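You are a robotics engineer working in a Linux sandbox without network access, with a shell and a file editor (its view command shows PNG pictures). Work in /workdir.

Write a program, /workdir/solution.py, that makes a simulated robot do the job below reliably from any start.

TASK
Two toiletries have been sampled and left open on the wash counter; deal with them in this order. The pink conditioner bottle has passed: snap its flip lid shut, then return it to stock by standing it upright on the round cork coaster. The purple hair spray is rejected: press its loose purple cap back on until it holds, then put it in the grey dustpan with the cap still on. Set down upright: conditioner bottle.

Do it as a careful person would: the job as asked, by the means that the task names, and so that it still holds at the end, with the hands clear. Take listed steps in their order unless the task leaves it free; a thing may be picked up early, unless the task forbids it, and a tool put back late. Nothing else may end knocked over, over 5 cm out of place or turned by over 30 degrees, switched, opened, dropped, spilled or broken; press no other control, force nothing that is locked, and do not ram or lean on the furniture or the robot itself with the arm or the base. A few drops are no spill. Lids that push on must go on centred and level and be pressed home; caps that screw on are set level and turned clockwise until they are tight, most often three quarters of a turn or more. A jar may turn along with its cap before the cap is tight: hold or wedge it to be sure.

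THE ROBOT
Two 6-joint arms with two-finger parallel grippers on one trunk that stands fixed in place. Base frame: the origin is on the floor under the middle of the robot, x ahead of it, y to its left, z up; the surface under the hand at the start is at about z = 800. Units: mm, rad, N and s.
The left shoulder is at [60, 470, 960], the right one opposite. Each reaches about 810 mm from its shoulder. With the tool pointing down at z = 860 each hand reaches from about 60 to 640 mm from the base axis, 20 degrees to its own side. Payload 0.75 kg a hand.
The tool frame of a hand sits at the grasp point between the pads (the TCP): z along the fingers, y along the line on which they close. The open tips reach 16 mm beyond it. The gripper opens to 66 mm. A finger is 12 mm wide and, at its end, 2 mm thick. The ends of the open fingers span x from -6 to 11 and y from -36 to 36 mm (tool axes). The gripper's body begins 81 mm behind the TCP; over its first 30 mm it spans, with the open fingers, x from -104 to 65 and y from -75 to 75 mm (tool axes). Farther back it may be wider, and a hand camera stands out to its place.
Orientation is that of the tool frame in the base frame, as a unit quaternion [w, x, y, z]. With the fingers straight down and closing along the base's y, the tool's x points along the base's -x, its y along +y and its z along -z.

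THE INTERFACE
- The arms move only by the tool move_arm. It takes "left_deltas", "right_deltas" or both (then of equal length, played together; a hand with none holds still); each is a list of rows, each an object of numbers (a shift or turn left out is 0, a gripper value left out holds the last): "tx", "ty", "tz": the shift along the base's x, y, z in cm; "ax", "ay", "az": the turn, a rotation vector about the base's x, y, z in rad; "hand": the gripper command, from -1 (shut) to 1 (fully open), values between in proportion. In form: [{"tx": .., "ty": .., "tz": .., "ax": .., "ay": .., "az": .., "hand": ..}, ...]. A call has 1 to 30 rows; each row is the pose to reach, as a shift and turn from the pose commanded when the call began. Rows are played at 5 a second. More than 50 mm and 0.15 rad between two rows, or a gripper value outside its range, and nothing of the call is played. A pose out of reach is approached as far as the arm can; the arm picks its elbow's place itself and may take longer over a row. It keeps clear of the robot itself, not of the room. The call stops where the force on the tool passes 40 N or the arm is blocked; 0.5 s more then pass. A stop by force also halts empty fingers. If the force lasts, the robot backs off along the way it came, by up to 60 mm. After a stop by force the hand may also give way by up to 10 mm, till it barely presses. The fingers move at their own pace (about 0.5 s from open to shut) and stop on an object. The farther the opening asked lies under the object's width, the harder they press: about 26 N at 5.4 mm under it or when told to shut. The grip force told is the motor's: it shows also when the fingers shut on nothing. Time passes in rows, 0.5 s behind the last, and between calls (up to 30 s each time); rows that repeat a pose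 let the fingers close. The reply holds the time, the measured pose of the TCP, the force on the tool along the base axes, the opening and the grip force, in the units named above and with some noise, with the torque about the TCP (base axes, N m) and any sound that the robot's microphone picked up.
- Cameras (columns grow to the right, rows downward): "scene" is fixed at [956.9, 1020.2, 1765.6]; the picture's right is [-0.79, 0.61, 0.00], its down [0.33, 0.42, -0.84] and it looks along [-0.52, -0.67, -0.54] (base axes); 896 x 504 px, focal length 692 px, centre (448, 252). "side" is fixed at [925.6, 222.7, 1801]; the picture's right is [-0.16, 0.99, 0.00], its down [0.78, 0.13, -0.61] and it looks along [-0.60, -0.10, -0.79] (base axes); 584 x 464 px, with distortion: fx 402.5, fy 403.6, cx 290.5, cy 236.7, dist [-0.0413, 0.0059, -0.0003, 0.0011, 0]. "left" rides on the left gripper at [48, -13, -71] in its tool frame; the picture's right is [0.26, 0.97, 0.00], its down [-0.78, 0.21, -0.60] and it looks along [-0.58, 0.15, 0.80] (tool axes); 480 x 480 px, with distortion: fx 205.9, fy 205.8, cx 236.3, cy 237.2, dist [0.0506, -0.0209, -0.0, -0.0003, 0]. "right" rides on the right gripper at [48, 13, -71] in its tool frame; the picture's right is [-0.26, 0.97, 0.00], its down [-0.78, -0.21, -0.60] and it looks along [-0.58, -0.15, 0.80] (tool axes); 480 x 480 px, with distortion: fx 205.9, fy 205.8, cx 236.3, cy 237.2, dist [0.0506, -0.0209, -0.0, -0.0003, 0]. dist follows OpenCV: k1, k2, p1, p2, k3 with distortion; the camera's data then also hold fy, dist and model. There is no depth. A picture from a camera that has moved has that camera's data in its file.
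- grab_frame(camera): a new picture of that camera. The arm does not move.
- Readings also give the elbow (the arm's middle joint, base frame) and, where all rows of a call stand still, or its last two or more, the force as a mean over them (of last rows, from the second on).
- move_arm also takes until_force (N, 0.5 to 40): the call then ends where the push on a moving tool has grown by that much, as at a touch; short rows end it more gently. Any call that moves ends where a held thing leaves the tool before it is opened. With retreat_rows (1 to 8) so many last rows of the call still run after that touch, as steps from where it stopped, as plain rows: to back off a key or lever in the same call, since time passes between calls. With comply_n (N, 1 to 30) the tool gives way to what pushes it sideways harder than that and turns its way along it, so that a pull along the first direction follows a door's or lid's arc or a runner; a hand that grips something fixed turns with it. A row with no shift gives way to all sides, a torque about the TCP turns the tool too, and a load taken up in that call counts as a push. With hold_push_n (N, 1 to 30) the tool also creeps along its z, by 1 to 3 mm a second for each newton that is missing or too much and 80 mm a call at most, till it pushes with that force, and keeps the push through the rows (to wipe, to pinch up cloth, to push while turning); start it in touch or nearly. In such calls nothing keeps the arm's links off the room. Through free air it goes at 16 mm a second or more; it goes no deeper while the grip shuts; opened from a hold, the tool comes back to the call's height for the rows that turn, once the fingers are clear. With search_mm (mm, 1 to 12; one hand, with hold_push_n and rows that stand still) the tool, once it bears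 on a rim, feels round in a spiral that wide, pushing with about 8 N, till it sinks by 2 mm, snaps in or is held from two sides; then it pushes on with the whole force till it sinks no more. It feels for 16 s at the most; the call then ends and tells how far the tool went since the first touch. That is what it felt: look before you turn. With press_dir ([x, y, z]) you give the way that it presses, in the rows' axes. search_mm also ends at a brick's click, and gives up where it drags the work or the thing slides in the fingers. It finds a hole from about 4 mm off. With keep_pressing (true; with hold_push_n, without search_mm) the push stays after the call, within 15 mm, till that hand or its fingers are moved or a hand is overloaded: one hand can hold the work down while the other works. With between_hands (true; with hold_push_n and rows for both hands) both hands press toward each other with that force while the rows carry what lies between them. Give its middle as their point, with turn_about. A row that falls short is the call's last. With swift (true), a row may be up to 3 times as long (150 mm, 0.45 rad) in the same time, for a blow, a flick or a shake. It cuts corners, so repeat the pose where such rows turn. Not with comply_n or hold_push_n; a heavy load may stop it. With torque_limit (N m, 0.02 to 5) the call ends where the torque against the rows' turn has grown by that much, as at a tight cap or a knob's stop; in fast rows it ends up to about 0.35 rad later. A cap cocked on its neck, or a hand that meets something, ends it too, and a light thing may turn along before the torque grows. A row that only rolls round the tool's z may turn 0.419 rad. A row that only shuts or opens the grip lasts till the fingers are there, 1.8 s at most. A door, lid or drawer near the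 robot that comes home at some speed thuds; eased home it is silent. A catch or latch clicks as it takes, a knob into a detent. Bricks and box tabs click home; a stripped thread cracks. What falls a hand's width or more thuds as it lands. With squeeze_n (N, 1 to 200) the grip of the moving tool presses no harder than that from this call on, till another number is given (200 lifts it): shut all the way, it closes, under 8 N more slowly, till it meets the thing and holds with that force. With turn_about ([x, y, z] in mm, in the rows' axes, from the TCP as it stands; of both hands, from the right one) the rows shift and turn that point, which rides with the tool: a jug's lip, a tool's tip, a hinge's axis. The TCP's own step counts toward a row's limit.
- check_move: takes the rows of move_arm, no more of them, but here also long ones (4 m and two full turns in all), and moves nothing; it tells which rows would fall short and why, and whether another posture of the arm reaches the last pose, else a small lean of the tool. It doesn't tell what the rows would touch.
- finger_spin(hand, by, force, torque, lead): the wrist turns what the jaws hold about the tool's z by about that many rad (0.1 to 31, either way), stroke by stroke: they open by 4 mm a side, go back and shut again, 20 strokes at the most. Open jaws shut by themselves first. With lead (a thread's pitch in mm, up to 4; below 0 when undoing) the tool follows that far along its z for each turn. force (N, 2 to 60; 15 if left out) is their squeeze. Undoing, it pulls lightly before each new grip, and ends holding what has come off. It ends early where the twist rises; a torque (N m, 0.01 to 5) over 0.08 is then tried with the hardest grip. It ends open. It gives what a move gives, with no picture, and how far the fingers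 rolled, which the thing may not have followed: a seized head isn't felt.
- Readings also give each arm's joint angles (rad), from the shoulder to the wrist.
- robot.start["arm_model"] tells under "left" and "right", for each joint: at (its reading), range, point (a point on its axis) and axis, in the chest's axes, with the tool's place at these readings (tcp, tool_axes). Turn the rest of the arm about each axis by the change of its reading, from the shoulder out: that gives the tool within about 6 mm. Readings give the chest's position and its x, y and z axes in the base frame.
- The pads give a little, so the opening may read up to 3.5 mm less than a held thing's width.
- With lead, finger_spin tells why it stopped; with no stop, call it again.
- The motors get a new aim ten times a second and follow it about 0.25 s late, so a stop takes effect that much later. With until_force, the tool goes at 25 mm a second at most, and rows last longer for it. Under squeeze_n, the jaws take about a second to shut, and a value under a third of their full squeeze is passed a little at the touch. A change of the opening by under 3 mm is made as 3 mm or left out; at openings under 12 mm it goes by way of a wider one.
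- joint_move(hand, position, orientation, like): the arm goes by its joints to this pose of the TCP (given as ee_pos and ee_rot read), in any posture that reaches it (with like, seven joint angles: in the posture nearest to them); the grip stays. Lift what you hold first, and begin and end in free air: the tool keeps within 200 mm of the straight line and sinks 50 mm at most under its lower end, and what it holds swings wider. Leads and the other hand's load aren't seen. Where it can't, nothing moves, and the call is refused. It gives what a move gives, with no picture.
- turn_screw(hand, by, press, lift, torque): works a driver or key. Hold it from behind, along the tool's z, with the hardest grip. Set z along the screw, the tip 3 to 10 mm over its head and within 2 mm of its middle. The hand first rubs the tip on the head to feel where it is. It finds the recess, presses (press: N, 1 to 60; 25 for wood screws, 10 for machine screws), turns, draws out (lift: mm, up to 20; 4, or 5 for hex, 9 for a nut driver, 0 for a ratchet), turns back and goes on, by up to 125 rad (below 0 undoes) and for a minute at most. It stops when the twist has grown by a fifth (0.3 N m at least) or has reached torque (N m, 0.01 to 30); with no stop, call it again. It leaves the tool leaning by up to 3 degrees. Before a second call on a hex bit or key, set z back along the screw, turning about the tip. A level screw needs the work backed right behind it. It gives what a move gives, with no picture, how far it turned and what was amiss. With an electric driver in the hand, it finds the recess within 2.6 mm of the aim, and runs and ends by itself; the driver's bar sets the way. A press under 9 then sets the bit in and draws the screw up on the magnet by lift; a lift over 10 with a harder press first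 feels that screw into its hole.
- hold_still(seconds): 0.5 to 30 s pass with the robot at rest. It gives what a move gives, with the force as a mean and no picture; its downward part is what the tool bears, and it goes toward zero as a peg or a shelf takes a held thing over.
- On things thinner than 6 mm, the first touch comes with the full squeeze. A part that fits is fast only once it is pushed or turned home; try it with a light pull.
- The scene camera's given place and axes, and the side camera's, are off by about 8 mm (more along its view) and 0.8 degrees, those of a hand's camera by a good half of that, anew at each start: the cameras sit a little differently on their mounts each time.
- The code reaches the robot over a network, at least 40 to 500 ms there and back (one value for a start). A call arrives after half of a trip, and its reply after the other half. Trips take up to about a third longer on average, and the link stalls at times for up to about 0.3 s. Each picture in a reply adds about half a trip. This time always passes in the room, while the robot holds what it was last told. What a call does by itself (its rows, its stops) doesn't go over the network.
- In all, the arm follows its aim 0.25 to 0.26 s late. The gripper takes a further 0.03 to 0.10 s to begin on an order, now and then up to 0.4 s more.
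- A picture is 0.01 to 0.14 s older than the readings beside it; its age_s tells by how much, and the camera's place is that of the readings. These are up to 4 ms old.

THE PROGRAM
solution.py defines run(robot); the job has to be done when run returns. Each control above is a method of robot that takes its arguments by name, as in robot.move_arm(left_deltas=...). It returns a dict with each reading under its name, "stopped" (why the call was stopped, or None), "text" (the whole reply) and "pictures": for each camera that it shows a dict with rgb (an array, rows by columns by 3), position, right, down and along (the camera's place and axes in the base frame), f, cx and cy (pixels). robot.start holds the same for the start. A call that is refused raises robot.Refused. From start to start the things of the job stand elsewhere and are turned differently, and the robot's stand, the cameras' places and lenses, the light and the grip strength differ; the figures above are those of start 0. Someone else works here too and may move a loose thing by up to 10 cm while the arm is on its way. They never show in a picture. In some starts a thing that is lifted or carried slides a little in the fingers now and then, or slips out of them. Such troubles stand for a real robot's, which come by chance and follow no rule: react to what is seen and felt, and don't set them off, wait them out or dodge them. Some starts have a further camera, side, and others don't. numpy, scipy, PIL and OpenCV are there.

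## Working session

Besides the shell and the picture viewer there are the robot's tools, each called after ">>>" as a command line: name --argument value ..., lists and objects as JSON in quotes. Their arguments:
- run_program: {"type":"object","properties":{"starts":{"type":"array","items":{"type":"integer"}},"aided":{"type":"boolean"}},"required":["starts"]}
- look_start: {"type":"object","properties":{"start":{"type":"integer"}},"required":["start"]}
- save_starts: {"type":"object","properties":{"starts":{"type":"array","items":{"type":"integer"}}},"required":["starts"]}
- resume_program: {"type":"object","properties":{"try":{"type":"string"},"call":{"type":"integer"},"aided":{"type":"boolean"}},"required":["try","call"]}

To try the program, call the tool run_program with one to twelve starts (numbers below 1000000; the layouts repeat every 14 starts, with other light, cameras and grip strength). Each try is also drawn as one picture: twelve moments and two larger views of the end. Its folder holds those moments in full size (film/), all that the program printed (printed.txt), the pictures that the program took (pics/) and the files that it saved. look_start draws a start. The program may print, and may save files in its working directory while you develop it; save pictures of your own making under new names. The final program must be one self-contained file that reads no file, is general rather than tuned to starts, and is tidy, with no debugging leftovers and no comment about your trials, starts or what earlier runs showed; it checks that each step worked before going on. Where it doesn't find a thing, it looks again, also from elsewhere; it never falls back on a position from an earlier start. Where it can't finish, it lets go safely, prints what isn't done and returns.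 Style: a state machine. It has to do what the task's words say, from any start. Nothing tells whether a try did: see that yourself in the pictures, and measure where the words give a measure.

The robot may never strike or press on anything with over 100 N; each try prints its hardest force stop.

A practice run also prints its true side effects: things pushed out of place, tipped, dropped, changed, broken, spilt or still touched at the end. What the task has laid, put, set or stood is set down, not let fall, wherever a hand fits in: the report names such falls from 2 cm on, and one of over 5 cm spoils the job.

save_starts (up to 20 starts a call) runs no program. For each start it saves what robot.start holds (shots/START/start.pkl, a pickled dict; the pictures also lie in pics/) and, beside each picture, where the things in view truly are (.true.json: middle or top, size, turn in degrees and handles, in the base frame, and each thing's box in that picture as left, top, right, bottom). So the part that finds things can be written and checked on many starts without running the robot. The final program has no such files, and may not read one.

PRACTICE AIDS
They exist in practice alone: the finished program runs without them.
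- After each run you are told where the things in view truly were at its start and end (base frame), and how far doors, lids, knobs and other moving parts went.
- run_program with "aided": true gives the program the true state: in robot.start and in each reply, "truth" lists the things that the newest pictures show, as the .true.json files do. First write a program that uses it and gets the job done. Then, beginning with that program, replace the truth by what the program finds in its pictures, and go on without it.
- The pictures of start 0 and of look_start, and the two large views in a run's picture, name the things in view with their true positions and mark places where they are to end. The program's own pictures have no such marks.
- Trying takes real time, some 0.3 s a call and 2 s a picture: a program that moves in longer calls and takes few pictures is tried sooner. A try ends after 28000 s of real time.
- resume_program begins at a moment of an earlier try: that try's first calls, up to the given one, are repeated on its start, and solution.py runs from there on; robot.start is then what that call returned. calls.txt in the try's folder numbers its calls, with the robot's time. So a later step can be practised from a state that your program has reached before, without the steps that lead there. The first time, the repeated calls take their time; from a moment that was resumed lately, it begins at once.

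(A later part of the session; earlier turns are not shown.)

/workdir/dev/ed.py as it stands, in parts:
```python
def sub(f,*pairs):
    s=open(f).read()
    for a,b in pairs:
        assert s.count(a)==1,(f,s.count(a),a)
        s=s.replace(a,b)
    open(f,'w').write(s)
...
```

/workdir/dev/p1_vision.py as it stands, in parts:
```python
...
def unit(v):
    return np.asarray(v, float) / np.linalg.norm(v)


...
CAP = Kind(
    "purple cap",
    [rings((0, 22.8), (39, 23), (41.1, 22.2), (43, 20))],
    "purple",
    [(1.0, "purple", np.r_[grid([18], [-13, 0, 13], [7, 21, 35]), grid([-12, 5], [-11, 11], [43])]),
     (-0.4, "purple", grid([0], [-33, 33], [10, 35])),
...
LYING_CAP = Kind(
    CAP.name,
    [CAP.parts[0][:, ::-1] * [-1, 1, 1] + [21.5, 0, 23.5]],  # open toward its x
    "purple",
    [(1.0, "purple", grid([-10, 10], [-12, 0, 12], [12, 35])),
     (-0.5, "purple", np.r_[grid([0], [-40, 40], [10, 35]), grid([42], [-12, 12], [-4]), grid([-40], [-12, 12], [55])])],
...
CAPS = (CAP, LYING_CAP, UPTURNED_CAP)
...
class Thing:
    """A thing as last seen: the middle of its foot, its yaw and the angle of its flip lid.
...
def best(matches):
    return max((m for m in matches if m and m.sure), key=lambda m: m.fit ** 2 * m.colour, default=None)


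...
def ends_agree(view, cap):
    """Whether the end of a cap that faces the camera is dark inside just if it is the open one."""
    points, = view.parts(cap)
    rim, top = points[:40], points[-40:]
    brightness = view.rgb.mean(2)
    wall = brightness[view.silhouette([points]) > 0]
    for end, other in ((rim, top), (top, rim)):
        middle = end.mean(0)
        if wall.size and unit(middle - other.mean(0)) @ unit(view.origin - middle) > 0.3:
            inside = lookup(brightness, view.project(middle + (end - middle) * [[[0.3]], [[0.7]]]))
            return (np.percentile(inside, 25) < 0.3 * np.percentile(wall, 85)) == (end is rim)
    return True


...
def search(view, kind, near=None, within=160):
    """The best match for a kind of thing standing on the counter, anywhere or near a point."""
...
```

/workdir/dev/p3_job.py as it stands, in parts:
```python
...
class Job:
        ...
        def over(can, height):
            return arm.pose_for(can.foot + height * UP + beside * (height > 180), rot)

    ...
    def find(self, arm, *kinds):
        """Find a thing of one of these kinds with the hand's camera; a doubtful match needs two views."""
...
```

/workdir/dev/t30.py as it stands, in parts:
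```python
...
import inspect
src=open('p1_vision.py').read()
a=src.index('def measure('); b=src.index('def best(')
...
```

```bash
cd /workdir/dev; cat p2_motion.py
```

```text
# ---------------------------------------------------------------- arms

class Setback(Exception):
    """A step went otherwise than planned, so the scene has to be looked at afresh."""


class Moved(Setback):
    """A thing is no longer where it was."""


UPPER_ARM, FOREARM, WRIST_TO_TCP = 305.9, 300.0, 200.0
OPEN = 66.0
CLEAR_HEIGHT = 1100.0
FINGERTIP = np.array([5.0, 0.0, 16.5])
HAND_BODY = np.r_[grid(np.linspace(-104, 65, 8), np.linspace(-75, 75, 7), [-81, -111]),
                  grid([-20, 24], [-75, -55, 55, 75], [-62]),
                  grid([35, 62], [-35, 0, 35], [-62]),
                  grid([-45, 0, 45], [-45, 0, 45], [-150, -200])]


def line(start, end, step, spin_step=0.09):
    """Evenly spaced poses (position, orientation) after start, up to end."""
    shift, spin = end[0] - start[0], rotvec(end[1] @ start[1].T)
    count = int(np.ceil(max(np.linalg.norm(shift) / step, np.linalg.norm(spin) / spin_step, 1)))
    return [(start[0] + t * shift, turn(t * spin) @ start[1]) for t in np.arange(1, count + 1) / count]


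def polyline(stops, step, spin_step=0.09):
    """The poses of line() through several stops, of which repeated ones are skipped."""
    legs = [(a, b) for a, b in zip(stops, stops[1:]) if np.abs(a[0] - b[0]).max() + np.abs(a[1] - b[1]).max() > 1e-6]
    return [pose for leg in legs for pose in line(*leg, step, spin_step)] or stops[-1:]


def backed(pose, distance):
    """The pose drawn back along the fingers."""
    return pose[0] - distance * pose[1][:, 2], pose[1]


class Arm:
    """One arm, moved so as to make up for its soft joints, with its camera and its load.

    lean is the turn from the hand's readings to its true attitude; poses given to the arm are true
    ones. aim is the pose that the motors hold, and lag how far the three big joints trail it.
    """

    def __init__(self, robot, side):
        self.robot, self.side = robot, side
        self.shoulder = np.array([60.0, 470.0 if side == "left" else -470.0, 960.0])
        self.lean, self.mount, self.mount_fit = np.zeros(2), np.zeros(3), 0.55
        self.load, self.heard = None, ""
        self.read(robot.start)
        self.home = self.pose
        self.guess_aim()

    def guess_aim(self):
        self.lag = self.friction(self.joints(self.pos, self.read_rot)).mean(0)
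        self.aim = self.led(self.pos, self.read_rot, self.lag)

    def read(self, reply):
        w, x, y, z = reply[f"{self.side}_ee_rot"]
        self.pos = np.array(reply[f"{self.side}_ee_pos"], float)
        self.read_rot = Rotation.from_quat([x, y, z, w]).as_matrix()
        self.opening = reply[f"{self.side}_opening"]
        self.angles = reply[f"{self.side}_joint angles"]
        self.heard += str(reply.get("heard", ""))

    @property
    def rot(self):
        return turn([*self.lean, 0]) @ self.read_rot

    @property
    def pose(self):
        return self.pos, self.rot

    @property
    def pitch(self):
        """How far the fingers are raised from straight down, in degrees."""
        return np.arccos(-self.rot[2, 2]) / DEG

    def wrist(self, pos, rot):
        return pos - WRIST_TO_TCP * rot[:, 2] - self.shoulder

    def joints(self, pos, rot):
        """Swing of the arm, tilt of the upper arm from the vertical, and bend of the elbow."""
        wrist = self.wrist(pos, rot)
        span = np.clip(np.linalg.norm(wrist), 30, UPPER_ARM + FOREARM - 0.5)
        inner = np.arccos((UPPER_ARM ** 2 + span ** 2 - FOREARM ** 2) / (2 * UPPER_ARM * span))
        elbow = np.arccos((span ** 2 - UPPER_ARM ** 2 - FOREARM ** 2) / (2 * UPPER_ARM * FOREARM))
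        return np.array([bearing(wrist), np.arctan2(np.hypot(*wrist[:2]), wrist[2]) - inner, elbow])

    def wrist_room(self, pos, rot):
        """By how many degrees the wrist is clear of lying straight, of folding and of rolling over."""
        swing, upper, elbow = self.joints(pos, rot)
        forearm = np.sin(upper + elbow) * heading(swing) + np.cos(upper + elbow) * UP
        across = heading(swing + np.pi / 2)
        bend = np.arccos(np.clip(forearm @ rot[:, 2], -1, 1))
        forearm_roll = np.arctan2(rot[:, 2] @ across, rot[:, 2] @ np.cross(across, forearm))
        hand_roll = np.arctan2(forearm @ rot[:, 1], -forearm @ rot[:, 0])
        return min(bend, 2.0 - bend, np.pi - abs(forearm_roll), np.pi - abs(hand_roll)) / DEG

    def strain(self, pos, rot):
        """A cost that grows when the arm is stretched or folded, or its wrist has little room."""
        wrist = self.wrist(pos, rot)
        return (0.4 * max(0, np.linalg.norm(wrist) - 540) + 0.3 * max(0, 150 - np.hypot(*wrist[:2]))
                + 0.15 * max(0, 27 - self.wrist_room(pos, rot)) ** 2)

    @staticmethod
    def friction(joints):
        """The least and the most by which the three big joints trail their aim."""
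        upper, fore = np.sin(joints[1]), np.sin(joints[1] + joints[2])
        weight = (17 + (42 if upper > 0 else 15) * upper) * (0.4 + 0.6 * fore)
        elbow = (9 + 10 * fore) * (1 + max(upper, 0))
        return np.array([[-3.5, -weight, -elbow], [3.5, 12 - 5 * upper, 0]]) / 1000

    def led(self, pos, rot, lag):
        """The pose to aim at for the hand to come to this one."""
        swing, upper, _ = self.joints(pos, rot)
        across = heading(swing + np.pi / 2)
        elbow = self.shoulder + UPPER_ARM * (np.sin(upper) * heading(swing) + np.cos(upper) * UP)
        for centre, spin in ((elbow, across * lag[2]), (self.shoulder, across * lag[1]), (self.shoulder, UP * lag[0])):
            pos, rot = centre + turn(spin) @ (pos - centre), turn(spin) @ rot
        return pos, rot

    def row(self, pos, rot):
        values = np.r_[(pos - self.aim[0]) / 10, rotvec(rot @ self.aim[1].T)]
        return dict(zip(("tx", "ty", "tz", "ax", "ay", "az"), map(float, values)))

    def send(self, rows, **options):
        reply = self.robot.move_arm(**{f"{self.side}_deltas": rows}, **options)
        self.read(reply)
        return reply["stopped"]

    def reaches(self, poses):
        rows = [self.row(pos, turn([*-self.lean, 0]) @ rot) for pos, rot in poses]
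        return f"{self.side} hand would fall short" not in self.robot.check_move(**{f"{self.side}_deltas": rows})

    def follow(self, path, pressing=False):
        """Go through the poses; pressing tells that something may keep the hand from the last."""
        for first in range(0, len(path), 22):
            self.play(path[first:first + 22], pressing)
        if not pressing and np.linalg.norm(self.pos - path[-1][0]) > 25:
            raise Setback(f"the {self.side} hand fell short")

    def play(self, path, pressing):
        path = [(self.pos, self.read_rot)] + [(pos, turn([*-self.lean, 0]) @ rot) for pos, rot in path]
        joints = np.array([self.joints(*pose) for pose in path])
        lag, gone, way, aims = self.lag, np.zeros(3), np.zeros(3), []
        for pose, here, step in zip(path, joints, np.diff(joints, axis=0, append=joints[-1:])):
            gone = np.where(step * gone < 0, step, gone + step)
            way = np.where(np.abs(gone) > 0.0015, np.sign(gone), way)
            low, high = self.friction(here)
            lag = np.where(way > 0, high, np.where(way < 0, low, np.clip(lag, low, high)))
            aims.append(self.led(*pose, lag))
        stopped = self.send([self.row(*aim) for aim in polyline([self.aim, *aims], 48, 0.145)])

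        if pressing and not stopped:
            self.lag, self.aim = lag, aims[-1]
            return
        reached = self.joints(self.pos, self.read_rot)
        low, high = self.friction(reached)
        trailing = lag + (joints[-1] - reached) * (not stopped)
        slid = (np.abs(gone) > 0.004) & (np.abs(reached - joints[0]) > 0.003)
        self.lag = np.clip(np.where(slid, (trailing + 2 * lag) / 3, trailing), low - 0.002, high + 0.002)
        self.aim = self.led(self.pos, self.read_rot, self.lag)
        if stopped:
            raise Setback(f"the {self.side} arm stopped: {stopped}")

    def move(self, pose, step=20, pressing=False):
        self.follow(line(self.pose, pose, step), pressing)

    def shift(self, by, step=20):
        self.move((self.pos + by, self.rot), step)

    def unwind(self):
        """Raise a wrist that has rolled over and bring it back to its usual posture."""
        forearm_roll, bend, hand_roll = self.angles[4:]
        if bend > 0 and max(abs(forearm_roll), abs(hand_roll)) < 3.0:
            return
        above = np.r_[self.pos[:2], CLEAR_HEIGHT + 20]
        self.move((above, self.rot), pressing=True)
        if self.pos[2] < CLEAR_HEIGHT - 30:
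            raise Setback(f"the {self.side} hand cannot rise to unwind its wrist")
        rot = tool(bearing(above - self.shoulder), 30 * DEG)
        swing, upper, elbow = self.joints(above, rot)
        self.read(self.robot.joint_move(hand=self.side, position=above.tolist(),
                                        orientation=np.roll(Rotation.from_matrix(rot).as_quat(), 1).tolist(),
                                        like=[float(a) for a in (-swing, upper, 0, elbow, 0, 1.2, 0)]))
        self.guess_aim()

    def grip(self, opening, squeeze=200):
        self.send([{"hand": float(2 * opening / OPEN - 1)}] * 4, squeeze_n=squeeze)

    def hold(self, thing):
        """Note how a thing lies in the hand: its foot and its axes in the tool frame."""
        frame = turn([*thing.lean, 0]) @ self.read_rot
        self.load = (thing, (thing.foot - self.pos) @ frame, frame.T @ turn(thing.yaw * UP))

    def held(self):
        """The load as the hand's camera should see it now."""
        thing, foot, axes = self.load
        lean = righting(self.read_rot @ axes[:, 2])
        frame = turn(lean) @ self.read_rot
        return replace(thing, foot=self.pos + frame @ foot, yaw=bearing(frame @ axes[:, 0]), lean=lean[:2])

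    def pose_for(self, place, rot):
        """The pose, turned about like rot, in which the load stands upright on a place."""
        _, foot, axes = self.load
        rot = turn(righting(rot @ axes[:, 2])) @ rot
        return place - rot @ foot, rot

    def outer_points(self):
        """Points on the outside of the hand and its load, in the tool frame."""
        points = [HAND_BODY] + [finger(self.opening, side, whole=True) for side in (1, -1)]
        if self.load:
            thing, foot, axes = self.load
            points.append(foot + np.concatenate(thing.local_parts())[::2] @ axes.T)
        return np.concatenate(points)

    def look(self):
        """The view from the hand, past its fingers and its load; both are measured on the way."""
        picture = self.robot.grab_frame(camera=self.side)["pictures"][self.side]
        view = View(picture, self)
        if self.opening > OPEN - 3 and self.mount_fit < 0.82:
            mount, fit = find_mount(view, self)
            if fit > self.mount_fit:
                self.mount, self.mount_fit = mount, fit
                view = View(picture, self)
        view.hide([self.pos + finger(self.opening, side, whole=True) @ self.read_rot.T for side in (1, -1)])
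        if self.load:
            self.check_load(view)
            view.hide(view.parts(self.held()))
        return view

    def check_load(self, view):
        """Measure the load in the fingers; if it is not where it was, see how far it has slid."""
        expected = self.held()
        if self.opening < 30:
            raise Setback(f"the {expected.kind.name} slipped out")
        seen = remeasure_load(view, expected, heading(bearing(self.rot[:, 2])))
        if seen is None:
            raise Setback(f"the {expected.kind.name} is not where it was in the fingers")
        self.hold(seen)
```

```bash
cd /workdir/dev; sed -n 1,290p p3_job.py
```

```text
# ---------------------------------------------------------------- the job

CARRY_HEIGHT = 22.0
PAN_FLOOR = 5.0
CAP_PITCHES = (40, 45, 35)
TURNING_PITCHES = (50, -40)
MOST_SETBACKS = 10
MOST_VISITS = 14


def posts(thing):
    """Upright cylinders (x, y, top, radius, height) that cover a thing."""
    if thing.kind is DUSTPAN:
        sides = [(x, y, np.interp(x, [PAN_LIP, 30], [4, 52]), 5) for x in np.arange(-100, PAN_BACK, 12)
                 for y in (-PAN_HALF_WIDTH, PAN_HALF_WIDTH)]
        back = [(PAN_BACK - 4, y, 52, 8) for y in np.arange(-PAN_HALF_WIDTH, PAN_HALF_WIDTH + 1, 10)]
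        handle = [(x, 0, 64, 12) for x in np.linspace(PAN_BACK, PAN_END - 8, 11)]
        floor = [(x, y, PAN_FLOOR, 40) for x, y in grid([-100, -50, 0, 50], [-90, -45, 0, 45, 90])]
        local = sides + back + handle + floor
    elif thing.kind is BOTTLE:
        lid_edge = HINGE + turn([0, thing.lid, 0]) @ [-41, 0, 0]
        local = [(0, -15, 165, 24), (0, 15, 165, 24), (0, 0, 205, 24), (lid_edge[0] * 0.7, 0, lid_edge[2] + 4, 20)]
    else:
        local = [(0, 0, thing.kind.height, thing.kind.radius)]
    local = np.array(local, float)
    return np.c_[thing.point(local[:, :3]), local[:, 3], local[:, 2]]


def hinge_axis(bottle, arm):
    """The direction along the lid's hinge that leads away from the arm."""
    axis = heading(bottle.yaw + np.pi / 2)
    return axis if axis @ (bottle.foot - arm.shoulder) > 0 else -axis


class Job:
    """The state machine. Each state is a method that does one step and returns the next state.

    The two inspecting states look at the scene and decide what is left to do; every setback
    leads back to one of them.
    """

    def __init__(self, robot):
        self.robot = robot
        self.left, self.right = Arm(robot, "left"), Arm(robot, "right")
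        self.fixed_cameras = [name for name in ("scene", "side") if name in robot.start["pictures"]]
        self.things, self.marks, self.done = {}, {}, set()
        self.visits, self.trail, self.failed_in = Counter(), [], []

    def run(self):
        stages = ((self.left, self.inspect_bottle), (self.right, self.inspect_spray))
        for arm, inspect in stages:
            if not self.run_stage(arm, inspect):
                break
        steps = ("shut the conditioner's lid", "stand the conditioner on the coaster",
                 "cap the hair spray", "put the hair spray in the dustpan")
        missing = [text for key, text in zip(("lid", "coaster", "cap", "dustpan"), steps) if key not in self.done]
        print("Not done: " + "; ".join(missing) if missing else "All done.")

    def run_stage(self, arm, inspect):
        state, setbacks = inspect, 0
        while state and setbacks <= MOST_SETBACKS and self.visits[state] < MOST_VISITS:
            print(state.__name__)
            self.visits[state] += 1
            try:
                state = state()
            except (Setback, self.robot.Refused) as trouble:
                print("setback:", trouble)
                setbacks += 1
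                self.failed_in.append(arm.rot)
                self.withdraw(arm)
                state = inspect
        self.withdraw(arm)
        self.attempt(self.travel, arm, arm.home)
        return state is None

    def attempt(self, action, *arguments):
        try:
            action(*arguments)
        except (Setback, self.robot.Refused) as trouble:
            print("setback:", trouble)

    # ------------------------------------------------------------ states: the conditioner

    def inspect_bottle(self):
        bottle = self.find(self.left, BOTTLE)
        if bottle.lid > 30 * DEG:
            self.done.discard("lid")
        if "lid" not in self.done:
            return self.tip_lid if bottle.lid > 65 * DEG else self.snap_lid
        self.things[BOTTLE.name] = replace(bottle, lid=0.0, latched=True)
        bottle = self.observe(self.left, BOTTLE, loosely=True)
        coaster = self.find(self.left, COASTER)
        if apart(bottle.foot, coaster.foot) < 20:
            self.done.add("coaster")
            return None
        self.mark(COASTER)
        self.find(self.left, DUSTPAN)
        return self.take_bottle

    def tip_lid(self):
        """Pinch the open lid lightly and swing it past the upright; a push would tip the bottle."""
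        arm = self.left

        def pinch(bottle, angle):
            along = hinge_axis(bottle, arm)
            inward = unit(bottle.lid_point(0, 0, angle) - bottle.lid_point(1, 0, angle))
            rot = np.column_stack([inward, np.cross(along, inward), along])
            return bottle.lid_point(31, LID_MIDDLE, angle) - 10 * along, rot

        def before_lid(bottle, gap):
            pos, rot = backed(pinch(bottle, bottle.lid), gap)
            return pos + 0.4 * max(gap - 45, 0) * rot[:, 0], rot

        arm.grip(32)
        bottle = self.approach(arm, BOTTLE, before_lid, (115, 45, 0))
        arm.grip(0, squeeze=3)
        if not 4 < arm.opening < 18:
            raise Setback("the fingers missed the flip lid")
        angles = np.linspace(bottle.lid, 47 * DEG, 16)[1:]
        arm.follow([pinch(bottle, angle) for angle in angles])
        arm.grip(arm.opening + 8)
        arm.move((backed(arm.pose, 55)[0], pinch(bottle, 60 * DEG)[1]), step=8)  # eases the wrist off its end
        self.things[BOTTLE.name] = replace(bottle, lid=50 * DEG)
        return self.tip_lid if self.observe(arm, BOTTLE).lid > 65 * DEG else self.snap_lid

    def snap_lid(self):
        """Press the lid down with the shut fingertips until it clicks."""
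        arm = self.left
        bottle = self.things[BOTTLE.name]
        arm.grip(0)
        rot = self.choose_attitude(arm, bottle.lid_point(32, 25, bottle.lid), (62, 70, 78), ignore=BOTTLE,
                                   yaw=bearing(hinge_axis(bottle, arm)), spread=20)

        def on_lid(bottle, angle, gap):
            return bottle.lid_point(27 + 5 * min(angle, 1), 9 + gap, angle) - rot @ FINGERTIP, rot

        def before_lid(bottle, gap):
            pos, _ = backed(on_lid(bottle, bottle.lid, 14), gap)
            return pos - 0.25 * gap * UP, rot

        bottle = self.approach(arm, BOTTLE, before_lid, (80, 0))
        arm.heard = ""
        angles = np.linspace(bottle.lid, 0, 2 + int(abs(bottle.lid) / (7 * DEG)))
        arm.follow([on_lid(bottle, angle, 0) for angle in angles], pressing=True)
        for depth in (6, 12, 18):
            if "click" not in arm.heard:
                arm.move(on_lid(bottle, 0, -depth), step=3, pressing=True)
        arm.move(on_lid(bottle, 0, 12), step=8)
        arm.move(backed(arm.pose, 30))
        self.things[BOTTLE.name] = replace(bottle, lid=0)
        if self.observe(arm, BOTTLE).lid > (7 if "click" in arm.heard else 2.5) * DEG:
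            raise Setback("the flip lid is not shut")
        self.done.add("lid")
        return self.inspect_bottle

    def take_bottle(self):
        arm, coaster, seen_from_above = self.left, self.things[COASTER.name], self.things[BOTTLE.name]

        def grasp(bottle, gap):
            return backed((bottle.point([0, 0, 124]), tool(bearing(hinge_axis(bottle, arm)), 55 * DEG)), gap)

        bottle = self.take(arm, BOTTLE, grasp, (130, 70, 0))
        if apart(bottle.foot, seen_from_above.foot) < 25:
            # The hand's readings are off by another amount in this posture than at the lookout.
            self.things[COASTER.name] = replace(coaster, foot=coaster.foot + bottle.foot - seen_from_above.foot)
        return self.stand_bottle

    def stand_bottle(self):
        self.deliver(self.left, COASTER, COASTER.height, self.left.rot)
        return self.inspect_bottle

    # ------------------------------------------------------------ states: the hair spray

    def inspect_spray(self):
        can = self.find(self.right, CAN, CAPPED_CAN)
        pan = self.find(self.right, DUSTPAN)
        if can.kind is CAN:
            self.done.discard("cap")
            self.right.heard = ""
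            self.things[CAP.name] = Thing(CAP, self.find(self.right, *CAPS).foot)
            return self.take_cap
        self.things.pop(CAP.name, None)
        if "snap" not in self.right.heard:
            return self.retake_cap
        self.done.add("cap")
        x, y, _ = pan.local(can.foot)
        if abs(x) < 50 and abs(y) < 80:
            self.done.add("dustpan")
            return None
        self.mark(DUSTPAN)
        return self.take_can

    def take_cap(self):
        """Grip the cap; a close look first tells if it stands on its rim or has fallen over."""
        arm, cap, height = self.right, self.things[CAP.name], 27 * UP
        if cap.kind is LYING_CAP:
            rot = self.choose_attitude(arm, cap.foot + height, TURNING_PITCHES, ignore=CAP, yaw=cap.yaw, spread=0)
        else:
            pitches = CAP_PITCHES if cap.kind is CAP else TURNING_PITCHES
            rot = self.choose_attitude(arm, cap.foot + height, pitches, ignore=CAP)

        def grasp(cap, gap):
            return backed((cap.foot + height, rot), gap)

        self.travel(arm, grasp(cap, 110))
        view = arm.look()
        seen = best(search(view, kind, cap.foot) for kind in CAPS)
        if seen is None:
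            raise Moved("lost sight of the cap")
        self.note(arm, seen)
        if seen.kind is not cap.kind or apart(seen.foot, cap.foot) > 45 or np.cos(seen.yaw - cap.yaw) < 0.985:
            return self.take_cap
        self.take(arm, cap.kind, grasp, (110, 50, 0))
        return self.fit_cap if cap.kind is CAP else self.turn_cap

    def turn_cap(self):
        """Tip a fallen cap by a quarter turn toward standing on its rim, and set it down again."""
        arm = self.right
        pitch = min(TURNING_PITCHES) if arm.rot[2, 0] < 0 else max(TURNING_PITCHES)
        pos, rot = arm.pos, self.choose_attitude(arm, arm.pos, (pitch,), ignore=CAP, spread=180)
        self.travel(arm, (pos, rot))
        self.set_down(arm, (pos - CARRY_HEIGHT * UP, rot))
        return self.inspect_spray

    def fit_cap(self):
        """Look at the whole can past the cap, then lower the cap over the valve, centred and level."""
        arm = self.right
        top = self.things[CAN.name].foot + 180 * UP
        rot = self.choose_attitude(arm, top, (arm.pitch,), ignore=CAN)
        yaw = bearing(rot[:, 2])
        beside = min((top - 65 * heading(yaw) + side * heading(yaw + np.pi / 2) for side in (85, -85)),
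                     key=lambda pos: arm.strain(pos, rot) - 0.1 * arm.wrist_room(pos, rot)) - top

        def over(can, height):
            return arm.pose_for(can.foot + height * UP + beside * (height > 180), rot)

        try:
            can = self.approach(arm, CAN, over, (190, 166, 150), tolerance=2)
            arm.move(over(can, CAP_SEAT), step=4, pressing=True)
            if arm.pos[2] > over(can, CAP_SEAT + 9)[0][2]:
                raise Moved("the cap does not go over the can")
        except Moved as trouble:
            arm.shift(max(over(self.things[CAN.name], 190)[0][2] - arm.pos[2], 0) * UP, step=10)
            if self.visits[self.fit_cap] % 3 == 0:
                raise
            print(trouble)
            self.things[CAN.name] = self.hint([CAN]) or self.things[CAN.name]
            return self.fit_cap
        return self.press_cap

    def retake_cap(self):
        """Grip a cap that lies on the can but has not been heard to snap."""
        arm, height = self.right, (CAP_SEAT + 27) * UP
        rot = self.choose_attitude(arm, self.things[CAN.name].foot + height, CAP_PITCHES, ignore=CAN)
        arm.grip(OPEN)
        self.approach(arm, CAN, lambda can, gap: backed((can.foot + height, rot), gap), (110, 50, 0))
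        arm.grip(0)
        return self.press_cap

    def press_cap(self):
        arm = self.right
        pos, rot = arm.pose
        for depth in (7, 12, 17, 22):
            if "snap" not in arm.heard:
                arm.move((pos - depth * UP, rot), step=3, pressing=True)
        arm.move((pos, rot))
        self.things[CAN.name] = replace(self.things[CAN.name], kind=CAPPED_CAN)
        self.let_go(arm)
        if "snap" not in arm.heard:
            raise Setback("the cap has not snapped on")
        return self.inspect_spray

    def take_can(self):
        arm, height = self.right, 95 * UP
        rot = self.choose_attitude(arm, self.things[CAN.name].foot + height, (55, 60), ignore=CAN)
        self.take(arm, CAN, lambda can, gap: backed((can.foot + height, rot), gap), (120, 55, 0))
        return self.bin_can

    def bin_can(self):
        arm = self.right
        rot = self.choose_attitude(arm, self.things[DUSTPAN.name].foot + 110 * UP, (arm.pitch,), ignore=DUSTPAN)
        self.deliver(arm, DUSTPAN, PAN_FLOOR, rot)
        return self.inspect_spray

    # ------------------------------------------------------------ seeing

    def fixed_views(self):
        return {name: View(self.robot.grab_frame(camera=name)["pictures"][name]) for name in self.fixed_cameras}
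```

```bash
cd /workdir/dev; sed -n 290,560p p3_job.py; cat p7_lay.py
```

```text
        return {name: View(self.robot.grab_frame(camera=name)["pictures"][name]) for name in self.fixed_cameras}

    def note(self, arm, thing):
        arm.lean = thing.lean
        self.things[thing.kind.name] = thing
        return thing

    def find(self, arm, *kinds):
        """Find a thing of one of these kinds with the hand's camera; a doubtful match needs two views."""
        if arm.opening < OPEN - 3:
            arm.grip(OPEN)
        doubtful = []
        for spot, swing in self.likely_spots(arm, kinds):
            pose = self.lookout(arm, spot, swing)
            if np.linalg.norm(pose[0] - arm.pos) > 30 or angle_between(pose[1], arm.rot) > 10 * DEG:
                self.travel(arm, pose)
            view = arm.look()
            if kinds[0] in (COASTER, DUSTPAN):
                for tall in (thing for thing in self.things.values() if thing.kind.height > 100):
                    view.hide(view.parts(replace(tall, lean=None)))
            found = best(search(view, kind, spot, 190) for kind in kinds)
            if found is None:
                continue
            found = best([found, measure(view, found)])
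            confirmed = any(apart(found.foot, foot) < 25 < apart(arm.pos, seen_from) for foot, seen_from in doubtful)
            if confirmed or found.fit > found.kind.least_fit + 0.15:
                return self.note(arm, found)
            doubtful.append((found.foot, arm.pos))
        raise Setback(f"the {kinds[0].name} is nowhere to be seen")

    def likely_spots(self, arm, kinds):
        """Where it was last seen, where the fixed cameras show it, and then all over the counter."""
        known = self.things.get(kinds[0].name)
        if known:
            yield known.foot, 0
        hint = self.hint(kinds)
        if hint:
            for swing in (0, 35 * DEG, -35 * DEG):
                yield hint.foot, swing
        for spot in grid([430], np.arange(-450, 400, 200), [COUNTER]):
            if apart(spot, arm.shoulder) < 750:
                yield spot, 0

    def hint(self, kinds):
        return best(search(view, kind) for view in self.fixed_views().values() for kind in kinds)

    def lookout(self, arm, spot, swing):
        """A pose above everything from which the hand's camera sees a spot at a slant."""
        outward, distance = bearing(spot - arm.shoulder), apart(spot, arm.shoulder)
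        back = np.clip(170, distance - 520, distance - 170)
        pos = spot - back * heading(outward + swing)
        return np.r_[pos[:2], CLEAR_HEIGHT], tool(outward + swing, 15 * DEG)

    def observe(self, arm, kind, loosely=False):
        """Measure a thing anew from where the hand is."""
        view, known = arm.look(), self.things[kind.name]
        seen = remeasure(view, known, loosely)
        if seen is None:
            seen = search(view, known.kind, known.foot) if loosely else remeasure(view, known, True)
        if seen is None:
            raise Moved(f"lost sight of the {kind.name}")
        return self.note(arm, seen)

    def mark(self, kind):
        """Note where the fixed cameras show a thing, so that they can tell later if it has moved."""
        near = self.things[kind.name].foot
        self.marks[kind] = {name: search(view, kind, near, 80) for name, view in self.fixed_views().items()}

    def follow_marks(self, kind):
        """Shift a thing's known place by as much as the fixed cameras saw it move."""
        moves = []
        for name, view in self.fixed_views().items():
            before = self.marks[kind][name]
            now = before and best([measure(view, before), search(view, kind, before.foot)])
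            if now:
                moves.append((now.fit * now.colour, name, before, now))
        if not moves:
            return False
        _, name, before, now = max(moves)
        if apart(now.foot, before.foot) < 8:
            return False
        known = self.things[kind.name]
        self.things[kind.name] = replace(known, foot=known.foot + now.foot - before.foot,
                                         yaw=known.yaw + now.yaw - before.yaw)
        self.marks[kind] = dict.fromkeys(self.fixed_cameras) | {name: now}
        return True

    # ------------------------------------------------------------ moving

    def obstacles(self, ignore=None):
        return np.concatenate([np.zeros((0, 5))] + [posts(thing) for name, thing in self.things.items()
                                                    if not (ignore and name == ignore.name)])

    def room(self, arm, poses, ignore=None):
        """The least distance from the hand and its load to the known things, over these poses."""
        obstacles = self.obstacles(ignore)
        x, y, top, radius, _ = obstacles[obstacles[:, 4] > 10].T
        least, outer = np.inf, arm.outer_points()
        for pos, rot in poses:
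            points = (pos + outer @ rot.T)[:, :, None]
            aside, above = np.hypot(points[:, 0] - x, points[:, 1] - y) - radius, points[:, 2] - top
            least = np.maximum(aside, above).min(initial=least)
        return least

    def bare(self, spot, radius):
        """Whether the counter is free of known things round a spot."""
        obstacles = self.obstacles()
        return np.all(apart(obstacles.T, spot) > obstacles[:, 3] + radius + 10)

    def choose_attitude(self, arm, point, pitches, ignore=None, yaw=None, spread=110):
        """The orientation in which the hand comes to a point with most room and least strain.

        A pitch below zero stands for a hand rolled over, with its camera on top. An orientation in
        which a step has failed before is less welcome, so that the next try differs.
        """
        yaw = bearing(point - arm.shoulder) if yaw is None else yaw
        options = []
        for swing, pitch in grid(np.arange(-spread, spread + 1, 10), pitches):
            rot = tool(yaw + swing * DEG + np.pi * (pitch < 0), pitch * DEG)
            poses = [backed((point, rot), gap) for gap in ((0,) if arm.load else (110, 55, 0))]
            strain = max(arm.strain(*pose) for pose in poses)
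            if arm.load:
                strain += max(arm.strain(*pose) for pose in line(arm.pose, poses[0], 15))
            failures = sum(angle_between(rot, other) < 12 * DEG for other in self.failed_in)
            room = self.room(arm, poses, ignore)
            cost = (0.1 * abs(swing) + 0.3 * abs(abs(pitch) - abs(pitches[0])) + strain + 3 * failures
                    + 2 * angle_between(rot, arm.rot) - min(room, 35))
            if room > -10:
                options.append((cost, poses))
        for _, poses in sorted(options, key=lambda option: option[0])[:8]:
            if arm.reaches(poses):
                return poses[0][1]
        raise Setback(f"the {arm.side} hand cannot get there")

    def route(self, arm, goal, step, detours=()):
        """The poses on the way: straight, by a detour, or over the top, whichever first has room."""
        wanted = np.clip(self.room(arm, [arm.pose, goal]), 12, 30) - 4
        ways = [[arm.pose, *vias, goal] for vias in ([], *detours)]
        ways += [[(np.r_[pos[:2], max(pos[2], height)], rot) for pos, rot in (arm.pose, goal)]
                 for height in np.arange(max(arm.pos[2], goal[0][2]), CLEAR_HEIGHT + 40, 20)]
        for stops in ways:
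            in_reach = all(np.linalg.norm(arm.wrist(*stop)) < 590 for stop in stops[1:-1])
            if in_reach and self.room(arm, polyline(stops, 12)) >= wanted:
                break
        return polyline([arm.pose, *stops, goal], step)

    def travel(self, arm, goal):
        arm.follow(self.route(arm, goal, 20 if arm.load else 30))

    def approach(self, arm, kind, plan, gaps, tolerance=3.5):
        """Go to plan(thing, gap) for each gap in turn, measuring the thing anew at every stop."""
        thing = self.things[kind.name]
        self.travel(arm, plan(thing, gaps[0]))
        for gap, next_gap in zip(gaps, [*gaps[1:], None]):
            allowed = 15 if gap == gaps[0] else 2 * tolerance if next_gap is not None else tolerance
            for tries in range(4):
                thing = self.observe(arm, kind, loosely=gap == gaps[0])
                miss = np.linalg.norm(plan(thing, gap)[0] - arm.pos)
                if miss < allowed * (1 + tries / 3):
                    break
                if miss > (45 if gap == gaps[0] else 20):
                    raise Moved(f"the {kind.name} has moved")
                arm.move(plan(thing, gap), step=8)
            else:
                raise Setback(f"the hand does not settle at the {kind.name}")
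            if next_gap is not None:
                arm.move(plan(thing, next_gap), step=12)
        return thing

    def take(self, arm, kind, plan, gaps):
        """Grip a thing, lift it a little and make sure that it came along. Returns it as it stood."""
        if arm.opening < OPEN - 3:
            arm.grip(OPEN)
        thing = self.approach(arm, kind, plan, gaps, tolerance=4.5)
        arm.grip(0)
        if not 36 < arm.opening < 52:
            raise Setback(f"the fingers missed the {kind.name}")
        arm.hold(self.things.pop(kind.name))
        self.trail = [(thing.foot, arm.rot)]
        arm.shift(CARRY_HEIGHT * UP, step=7)
        arm.look()
        return thing

    def deliver(self, arm, kind, surface, rot):
        """Carry the load low, in short legs, and set it down on a surface in the middle of a thing."""
        level, gripped_at = self.trail[0][0][2], arm.load[1]

        def above(height):
            return arm.pose_for(np.r_[self.things[kind.name].foot[:2], level + height], rot)

        path = []
        for _ in range(16):
            if self.follow_marks(kind):
                path = []
            if not path and apart(arm.pos, above(0)[0]) < 15:
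                return self.set_down(arm, above(surface + 3))
            if np.linalg.norm(arm.load[1] - gripped_at) > 12:
                raise Setback("the load has slid in the fingers")
            sunk = level + CARRY_HEIGHT - arm.held().foot[2]
            if sunk > 9:
                path = line(arm.pose, (arm.pos + sunk * UP, arm.rot), 7)
            elif not path:
                path = self.route(arm, above(CARRY_HEIGHT), 14, self.detours(arm, above(CARRY_HEIGHT)))
            count = int(np.ceil(len(path) / np.ceil(len(path) / 8)))
            arm.follow(path[:count])
            path = path[count:]
            if arm.held().foot[2] < level + 2 * CARRY_HEIGHT:
                self.trail.append((np.r_[arm.held().foot[:2], level], arm.rot))
            arm.look()
        raise Setback(f"the load did not get to the {kind.name}")

    def detours(self, arm, goal):
        """Ways for a low load round the dustpan's handle, and in over its lip."""
        pan = self.things[DUSTPAN.name]
        side = np.sign(pan.local(arm.pos)[1])
        beyond, before = PAN_END + 74, PAN_LIP - 20
        ways = [[(beyond, -side * 45)], [(beyond, side * 45), (beyond, -side * 45)],
                [(before, side * 40)], [(before - 30, side * (PAN_HALF_WIDTH + 40)), (before - 30, side * 40)]]
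        return [[(np.r_[pan.point([x, y, 0])[:2], max(arm.pos[2], goal[0][2])], goal[1]) for x, y in way]
                for way in ways]

    def set_down(self, arm, pose):
        """From this pose, lower the load until a surface bears it, and let go."""
        pos, rot = pose
        for depth in np.arange(0, 70, 6):
            before = arm.pos[2]
            arm.move((pos - depth * UP, rot), step=4, pressing=True)
            if arm.pos[2] > pos[2] - depth + 5 and before - arm.pos[2] < 3.5:
                break
        else:
            raise Setback("nothing bears the load")
        arm.move(arm.pose)
        self.let_go(arm)

    def let_go(self, arm):
        """Open the fingers and draw them back; a load is taken to stand where it was held."""
        if arm.load and arm.load[0].kind not in CAPS:
            thing = arm.held()
            self.things[thing.kind.name] = replace(thing, foot=np.r_[thing.foot[:2], COUNTER])
        arm.load = None
        arm.grip(OPEN if arm.opening > 25 else arm.opening + 8)
        arm.move(backed(arm.pose, 80), step=14)

    def withdraw(self, arm):
        """Put down what the hand holds and draw it out of the work."""
        if arm.load and arm.opening > 30:
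            self.attempt(self.put_down, arm)
        if arm.load or self.room(arm, [arm.pose]) < 15:
            self.attempt(self.let_go, arm)
        self.attempt(arm.unwind)

    def put_down(self, arm):
        """Set the load down on the last bare spot that it has passed."""
        radius = arm.load[0].kind.radius
        spot, rot = next((stop for stop in reversed(self.trail) if self.bare(stop[0], radius)), self.trail[0])
        pos, rot = arm.pose_for(spot + CARRY_HEIGHT * UP, rot)
        if apart(pos, arm.pos) < 20:
            pos = np.r_[arm.pos[:2], max(pos[2], min(arm.pos[2], pos[2] + 25))]
        else:
            pos = pos + 20 * UP
            arm.shift(20 * UP, step=7)
            self.travel(arm, (pos, rot))
        self.set_down(arm, (pos, rot))


def run(robot):
    Job(robot).run()

# ================= LAY TEST (development only): the program first lays the cap on its side or its top =================
MOST_SETBACKS = 5
_lay = {}
_take_cap = Job.take_cap
def _tc(s):
    if not _lay:
        _lay['rng'] = np.random.default_rng(int(abs(s.robot.start['left_ee_pos'][0] * 1000 + s.robot.start['right_ee_pos'][1] * 10)))
        _lay['left'] = 2
    if not _lay['left']: return _take_cap(s)
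    rng, arm, cap, height = _lay['rng'], s.right, s.things[CAP.name], 27 * UP
    if 'yaw' in _lay:
        cap = s.note(arm, search(arm.look(), LYING_CAP, cap.foot))
        if np.cos(cap.yaw - _lay['yaw']) < 0: cap.yaw += np.pi
        rot = s.choose_attitude(arm, cap.foot + height, TURNING_PITCHES, ignore=CAP, yaw=cap.yaw + np.pi, spread=0)
    else:
        try: rot = s.choose_attitude(arm, cap.foot + height, (50,), ignore=CAP, spread=180)
        except Setback: rot = s.choose_attitude(arm, cap.foot + height, TURNING_PITCHES, ignore=CAP, spread=180)
    _lay['left'] -= 1
    s.take(arm, cap.kind, lambda cap, gap: backed((cap.foot + height, rot), gap), (110, 50, 0))
    pitch = min(TURNING_PITCHES) if arm.rot[2, 0] < 0 else max(TURNING_PITCHES)
    pos = arm.pos
    for _ in range(30):
        p = pos + np.r_[rng.uniform(-10, 70), rng.uniform(-90, 20), 0]
        if s.bare(p, 50): pos = p; break
    for _ in range(90):
        try:
            rot = s.choose_attitude(arm, pos, (pitch,), ignore=CAP, yaw=rng.uniform(0, 2 * np.pi), spread=0)
            if _lay['left']:
                load, arm.load = arm.load, None
                try: back = s.choose_attitude(arm, pos - 22 * UP, (50,), ignore=CAP, yaw=bearing(rot[:, 2]) + np.pi, spread=0)
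                finally: arm.load = load
                if arm.strain(pos - 22 * UP, back) > 3 or s.room(arm, [backed((pos - 22 * UP, back), g) for g in (0, 50, 110)]) < 15: continue
            if s.room(arm, [(pos - 22 * UP, rot), backed((pos - 22 * UP, rot), 80)]) > 15 and max(arm.strain(*q) for q in line(arm.pose, (pos, rot), 15)) < 10: break
        except Setback: pass
    else: rot = s.choose_attitude(arm, pos, (pitch,), ignore=CAP, spread=180)
    _lay['yaw'] = bearing(rot[:, 2])
    s.travel(arm, (pos, rot)); s.set_down(arm, (pos - CARRY_HEIGHT * UP, rot))
    print('setback-test laid, open toward', round(_lay['yaw'] / DEG), 'pitch', pitch, 'left', _lay['left'])
    return s.inspect_spray
_tc.__name__ = 'take_cap'
Job.take_cap = _tc
def _skip(s):
    s.done |= {'lid', 'coaster'}
    s.find(s.left, BOTTLE)
_skip.__name__ = 'inspect_bottle'
Job.inspect_bottle = _skip
def _stop(s): return None
_stop.__name__ = 'take_can'
Job.take_can = _stop
```

```bash
cd /workdir/dev; cat ed.py; python3 - <<'EOF'
from ed import sub
sub('p3_job.py',
("""            self.things[CAP.name] = Thing(CAP, self.find(self.right, *CAPS).foot)
""", """            cap = self.find(self.right, *CAPS)
            self.things[CAP.name] = cap if cap.kind.round else Thing(CAP, cap.foot)
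"""),
("""        \"\"\"Grip the cap; a close look first tells if it stands on its rim or has fallen over.\"\"\"
""", """        \"\"\"Grip the cap; a close look first tells if it stands or, having fallen, which way it lies.\"\"\"
"""),
("""        seen = best(search(view, kind, cap.foot) for kind in CAPS)
""", """        seen = best(search(view, kind, cap.foot) for kind in (cap.kind if cap.kind.round else CAP, LYING_CAP))
"""))
sub('p1_vision.py', ("@ unit(view.origin - middle) > 0.3:", "@ unit(view.origin - middle) > 0.52:"))
EOF
cat t47.py; cat t46.py
```

```text
def sub(f,*pairs):
    s=open(f).read()
    for a,b in pairs:
        assert s.count(a)==1,(f,s.count(a),a)
        s=s.replace(a,b)
    open(f,'w').write(s)
def between(f,a,b):
    s=open(f).read(); i=s.index(a); return s[i:s.index(b,i)] if b else s[i:]
from rp import *
from collections import defaultdict
R=defaultdict(list)
for c in all_cases(sys.argv[1] if len(sys.argv)>1 else '*'):
    if not c['got']['kind'].startswith('purple cap') or c['what']=='held' or not c['true']: continue
    arm,view=case_view(c); d=np.linalg.norm(c['true']['foot']-view.origin)
    if d<160: continue
    lying=bool(c['true']['foot'][2]>801.5)
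    cap=search(view,LYING_CAP if lying else CAP,c['true']['foot'],100)
    if cap is None: print('none',c['run'],c['n']); continue
    points, = view.parts(cap)
    rim, top = points[:40], points[-40:]
    brightness = view.rgb.mean(2)
    wall = brightness[view.silhouette([points]) > 0]
    for end, other in ((rim, top), (top, rim)):
        middle = end.mean(0); f=unit(middle - other.mean(0)) @ unit(view.origin - middle)
        if f > 0.2:
            inside = lookup(brightness, view.project(middle + (end - middle) * [[[0.3]], [[0.7]]]))
            r=np.percentile(inside, 25) / np.percentile(wall, 85)
            if lying: print(c['run'],c['n'],'d %.0f facing %.2f ratio %.2f'%(d,f,r),'rim' if end is rim else 'top',desc(cap))
            else: R[d<260].append(r)
for k,v in R.items(): print(k,np.sort(v)[:8]*100)
# three-kind cap search on logged views (lookout + first stop)
from rp import *
import time
R=[];Q=[]
def sc(m): return 0 if m is None else m.fit**2*m.colour
prev=None
for c in all_cases(sys.argv[1] if len(sys.argv)>1 else '*'):
    if c['got']['kind']!='purple cap' or c['what']=='held' or not c['true']: continue
    arm,v=case_view(c); d=np.linalg.norm(c['true']['foot']-v.origin)
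    if d<160: continue
    t=time.time(); ms=[search(v,k,c['true']['foot']+[10,10,0],160) for k in CAPS]; t=time.time()-t
    lying=bool(c['true']['foot'][2]>801.5)
    w=best(ms)
    (R if d<260 else Q).append([lying]+[sc(m) for m in ms]+[t])
    if lying or w is None or w.kind is not CAP and d<260 or apart(w.foot,c['true']['foot'])>30:
        print(c['run'],c['n'],'%.0f'%d,'lying'*lying,w and CAPS.index(w.kind),[m and '%.2f/%.2f/%.0f'%(m.fit,m.colour,m.yaw/DEG) for m in ms],w and w.foot-c['true']['foot'],flush=True)
np.set_printoptions(precision=2)
for A in (R,Q):
    A=np.array(A,float); U=A[A[:,0]==0]; print(len(U),'upright: own min',U[:,1].min(),'ratios',np.sort(U[:,2]/(U[:,1]+1e-9))[::-1][:12],np.sort(U[:,3]/(U[:,1]+1e-9))[::-1][:6],'t',U[:,4].mean())
```

```bash
cd /workdir; cat dev/p1_vision.py dev/p2_motion.py dev/p3_job.py dev/p4_debug.py dev/p7_lay.py > solution.py; cat dev/ov.sh; cat dev/p4_debug.py
```

```text
#!/bin/bash
for r in /workdir/runs/$1*; do echo -n "$(basename $r): "; grep -E '^[a-zA-Z]|!!' $r/debug.txt | sed 's/inspect_/i_/; s/  */ /g; s/ None//' | tr '\n' '|'; echo; done


# ================= DEBUG TAIL (development only) =================
import pickle as _pk, time as _time
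np.set_printoptions(precision=1, suppress=True, linewidth=200)
import builtins as _b
_lines = []
def print(*a):
    s = ' '.join(map(str, a)); _lines.append(s)
    if s.startswith(('setback', 'All', 'Not', 'calls')): _b.print(s)
class _Proxy:
    def __init__(s, r):
        s._r = r; s.start = r.start; s.Refused = r.Refused; s.n = 0; s.T = {}; s.log = [('start', {}, r.start, r.start)]; s.last = r.start; s.upd(r.start)
    def upd(s, r):
        for t in r.get('truth') or []: s.T[t['name'] + ('_top' if 'top' in t else '')] = t
    def __getattr__(s, name):
        def f(**k):
            r = getattr(s._r, name)(**k); s.n += 1; s.upd(r)
            if 'clock' in r: s.last = r
            s.log.append((name, k, r, s.last))
            if r.get('heard') or r.get('stopped'): print('     !!', s.n, r.get('heard'), r.get('stopped'))
            if name == 'check_move' and any('short' in x for x in r if x != 'text'): print('     check', r['text'][:200])
            return r
        return f
_P = None; _shots = []; _dump = []
_TN = {'conditioner bottle': ('conditioner bottle', 97.5), 'purple cap': ('lid', 21.5), 'hair spray': ('hair spray can', 77), 'coaster': ('coaster', 3), 'dustpan': ('dustpan_top', 5)}
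def _truth(th):
    n, h = _TN[th.kind.name]; t = _P.T.get(n)
    if not t: return ''
    c = np.array(t.get('centre', t.get('top')))
    s = 'true %s err %s tilt %s' % (c, th.foot + h * UP - c, t.get('tilt'))
    if th.kind is BOTTLE: s += ' yaw %.0f lid %s' % (t['yaw'] + 90, _P.T.get('conditioner bottle flip lid', {}).get('now'))
    return s
def _desc(th):
    return '%s%s %s yaw %.0f lid %.1f lean %s fit %.2f col %.2f' % (th.kind.name, '+cap' * (th.kind is CAPPED_CAN) + '/lying' * (th.kind is LYING_CAP) + '/upturned' * (th.kind is UPTURNED_CAP), th.foot, th.yaw / DEG, th.lid / DEG, th.lean / DEG, th.fit, th.colour)
def _overlay(view, th, label):
    im = np.ascontiguousarray(np.uint8(255 * (np.clip(view.rgb, 0, 255) / 255.) ** .7))
    if th is not None:
        for part in view.parts(th): cv2.polylines(im, [cv2.convexHull(np.int32(view.project(part) * 8))], True, (0, 255, 0) if th.sure else (255, 0, 0), 1, cv2.LINE_AA, 3)
    cv2.putText(im, label, (4, 474), 0, .7, (255, 255, 0), 2)
    _shots.append(cv2.resize(im, (320, 320), interpolation=cv2.INTER_AREA))
_look = Arm.look
def _l(s):
    f = s.mount_fit; s.view = v = _look(s)
    if s.mount_fit != f: print('     mount', s.side, s.mount, round(s.mount_fit, 2))
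    return v
Arm.look = _l
_note = Job.note
def _n(s, arm, th):
    print('   %3d see' % _P.n, _desc(th), _truth(th)); _overlay(arm.view, th, '%d' % _P.n)
    return _note(s, arm, th)
Job.note = _n
_obs = Job.observe
def _o(s, arm, kind, *a, **k):
    try: return _obs(s, arm, kind, *a, **k)
    except Setback:
        if kind.name in s.things and hasattr(arm, 'view'):
            m = measure(arm.view, s.things[kind.name]); print('   %3d LOST' % _P.n, _desc(m), _truth(m)); _overlay(arm.view, m, '%d lost' % _P.n)
        raise
Job.observe = _o
_cl = Arm.check_load
def _c(s, view):
    old = s.load
    try: _cl(s, view)
    except Setback:
        m = measure(view, s.held(), 3, 2 * DEG, 2 * DEG, True); print('   %3d LOAD?' % _P.n, _desc(m), _truth(m)); _overlay(view, m, '%d load?' % _P.n); raise
    h = s.held(); print('   %3d held' % _P.n, _desc(h), 'in hand', s.load[1], 'd', s.load[1] - old[1], _truth(h)); _overlay(view, h, '%d held' % _P.n)
Arm.check_load = _c
_play = Arm.play
def _p(s, path, pressing):
    p0 = s.pos
    try: _play(s, path, pressing)
    finally:
        z = s.rot[:, 2]
        print('   %3d %s %s' % (_P.n, s.side[0], 'press' if pressing else 'move'), s.pos - p0, 'to', s.pos, 'yaw %.0f pitch %.0f' % (bearing(z) / DEG, np.arccos(-z[2]) / DEG), 'err', s.pos - path[-1][0], rotvec(s.rot @ path[-1][1].T) / DEG, 'F', _P.last[s.side + '_force'], 'op', s.opening, 't', _P.last['clock'])
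Arm.play = _p
_grip = Arm.grip
def _g(s, *a, **k):
    _grip(s, *a, **k); print('   %3d grip' % _P.n, a, k, s.opening)
Arm.grip = _g
_fm = Job.follow_marks
def _f(s, kind):
    r = _fm(s, kind); print('   %3d marks' % _P.n, r, {k: v and (v.foot[:2], round(v.fit, 2)) for k, v in s.marks[kind].items()}); return r
Job.follow_marks = _f
MOST_SETBACKS = 4
def run(robot):
    global _P
    _P = _Proxy(robot); t0 = _time.time()
    try: Job(_P).run()
    finally:
        print('calls', _P.n, 'clock', _P.last['clock'], 'real', round(_time.time() - t0))
        open('debug.txt', 'w').write('\n'.join(_lines) + '\n')
        _pk.dump(_P.log, open('log.pkl', 'wb'))
        for k in range(0, len(_shots), 30):
            ims = _shots[k:k + 30]; ims += [ims[0] * 0] * (-len(ims) % 6)
            cv2.imwrite('seen%d.jpg' % (k // 30), np.vstack([np.hstack(ims[i:i + 6]) for i in range(0, len(ims), 6)])[..., ::-1])
```

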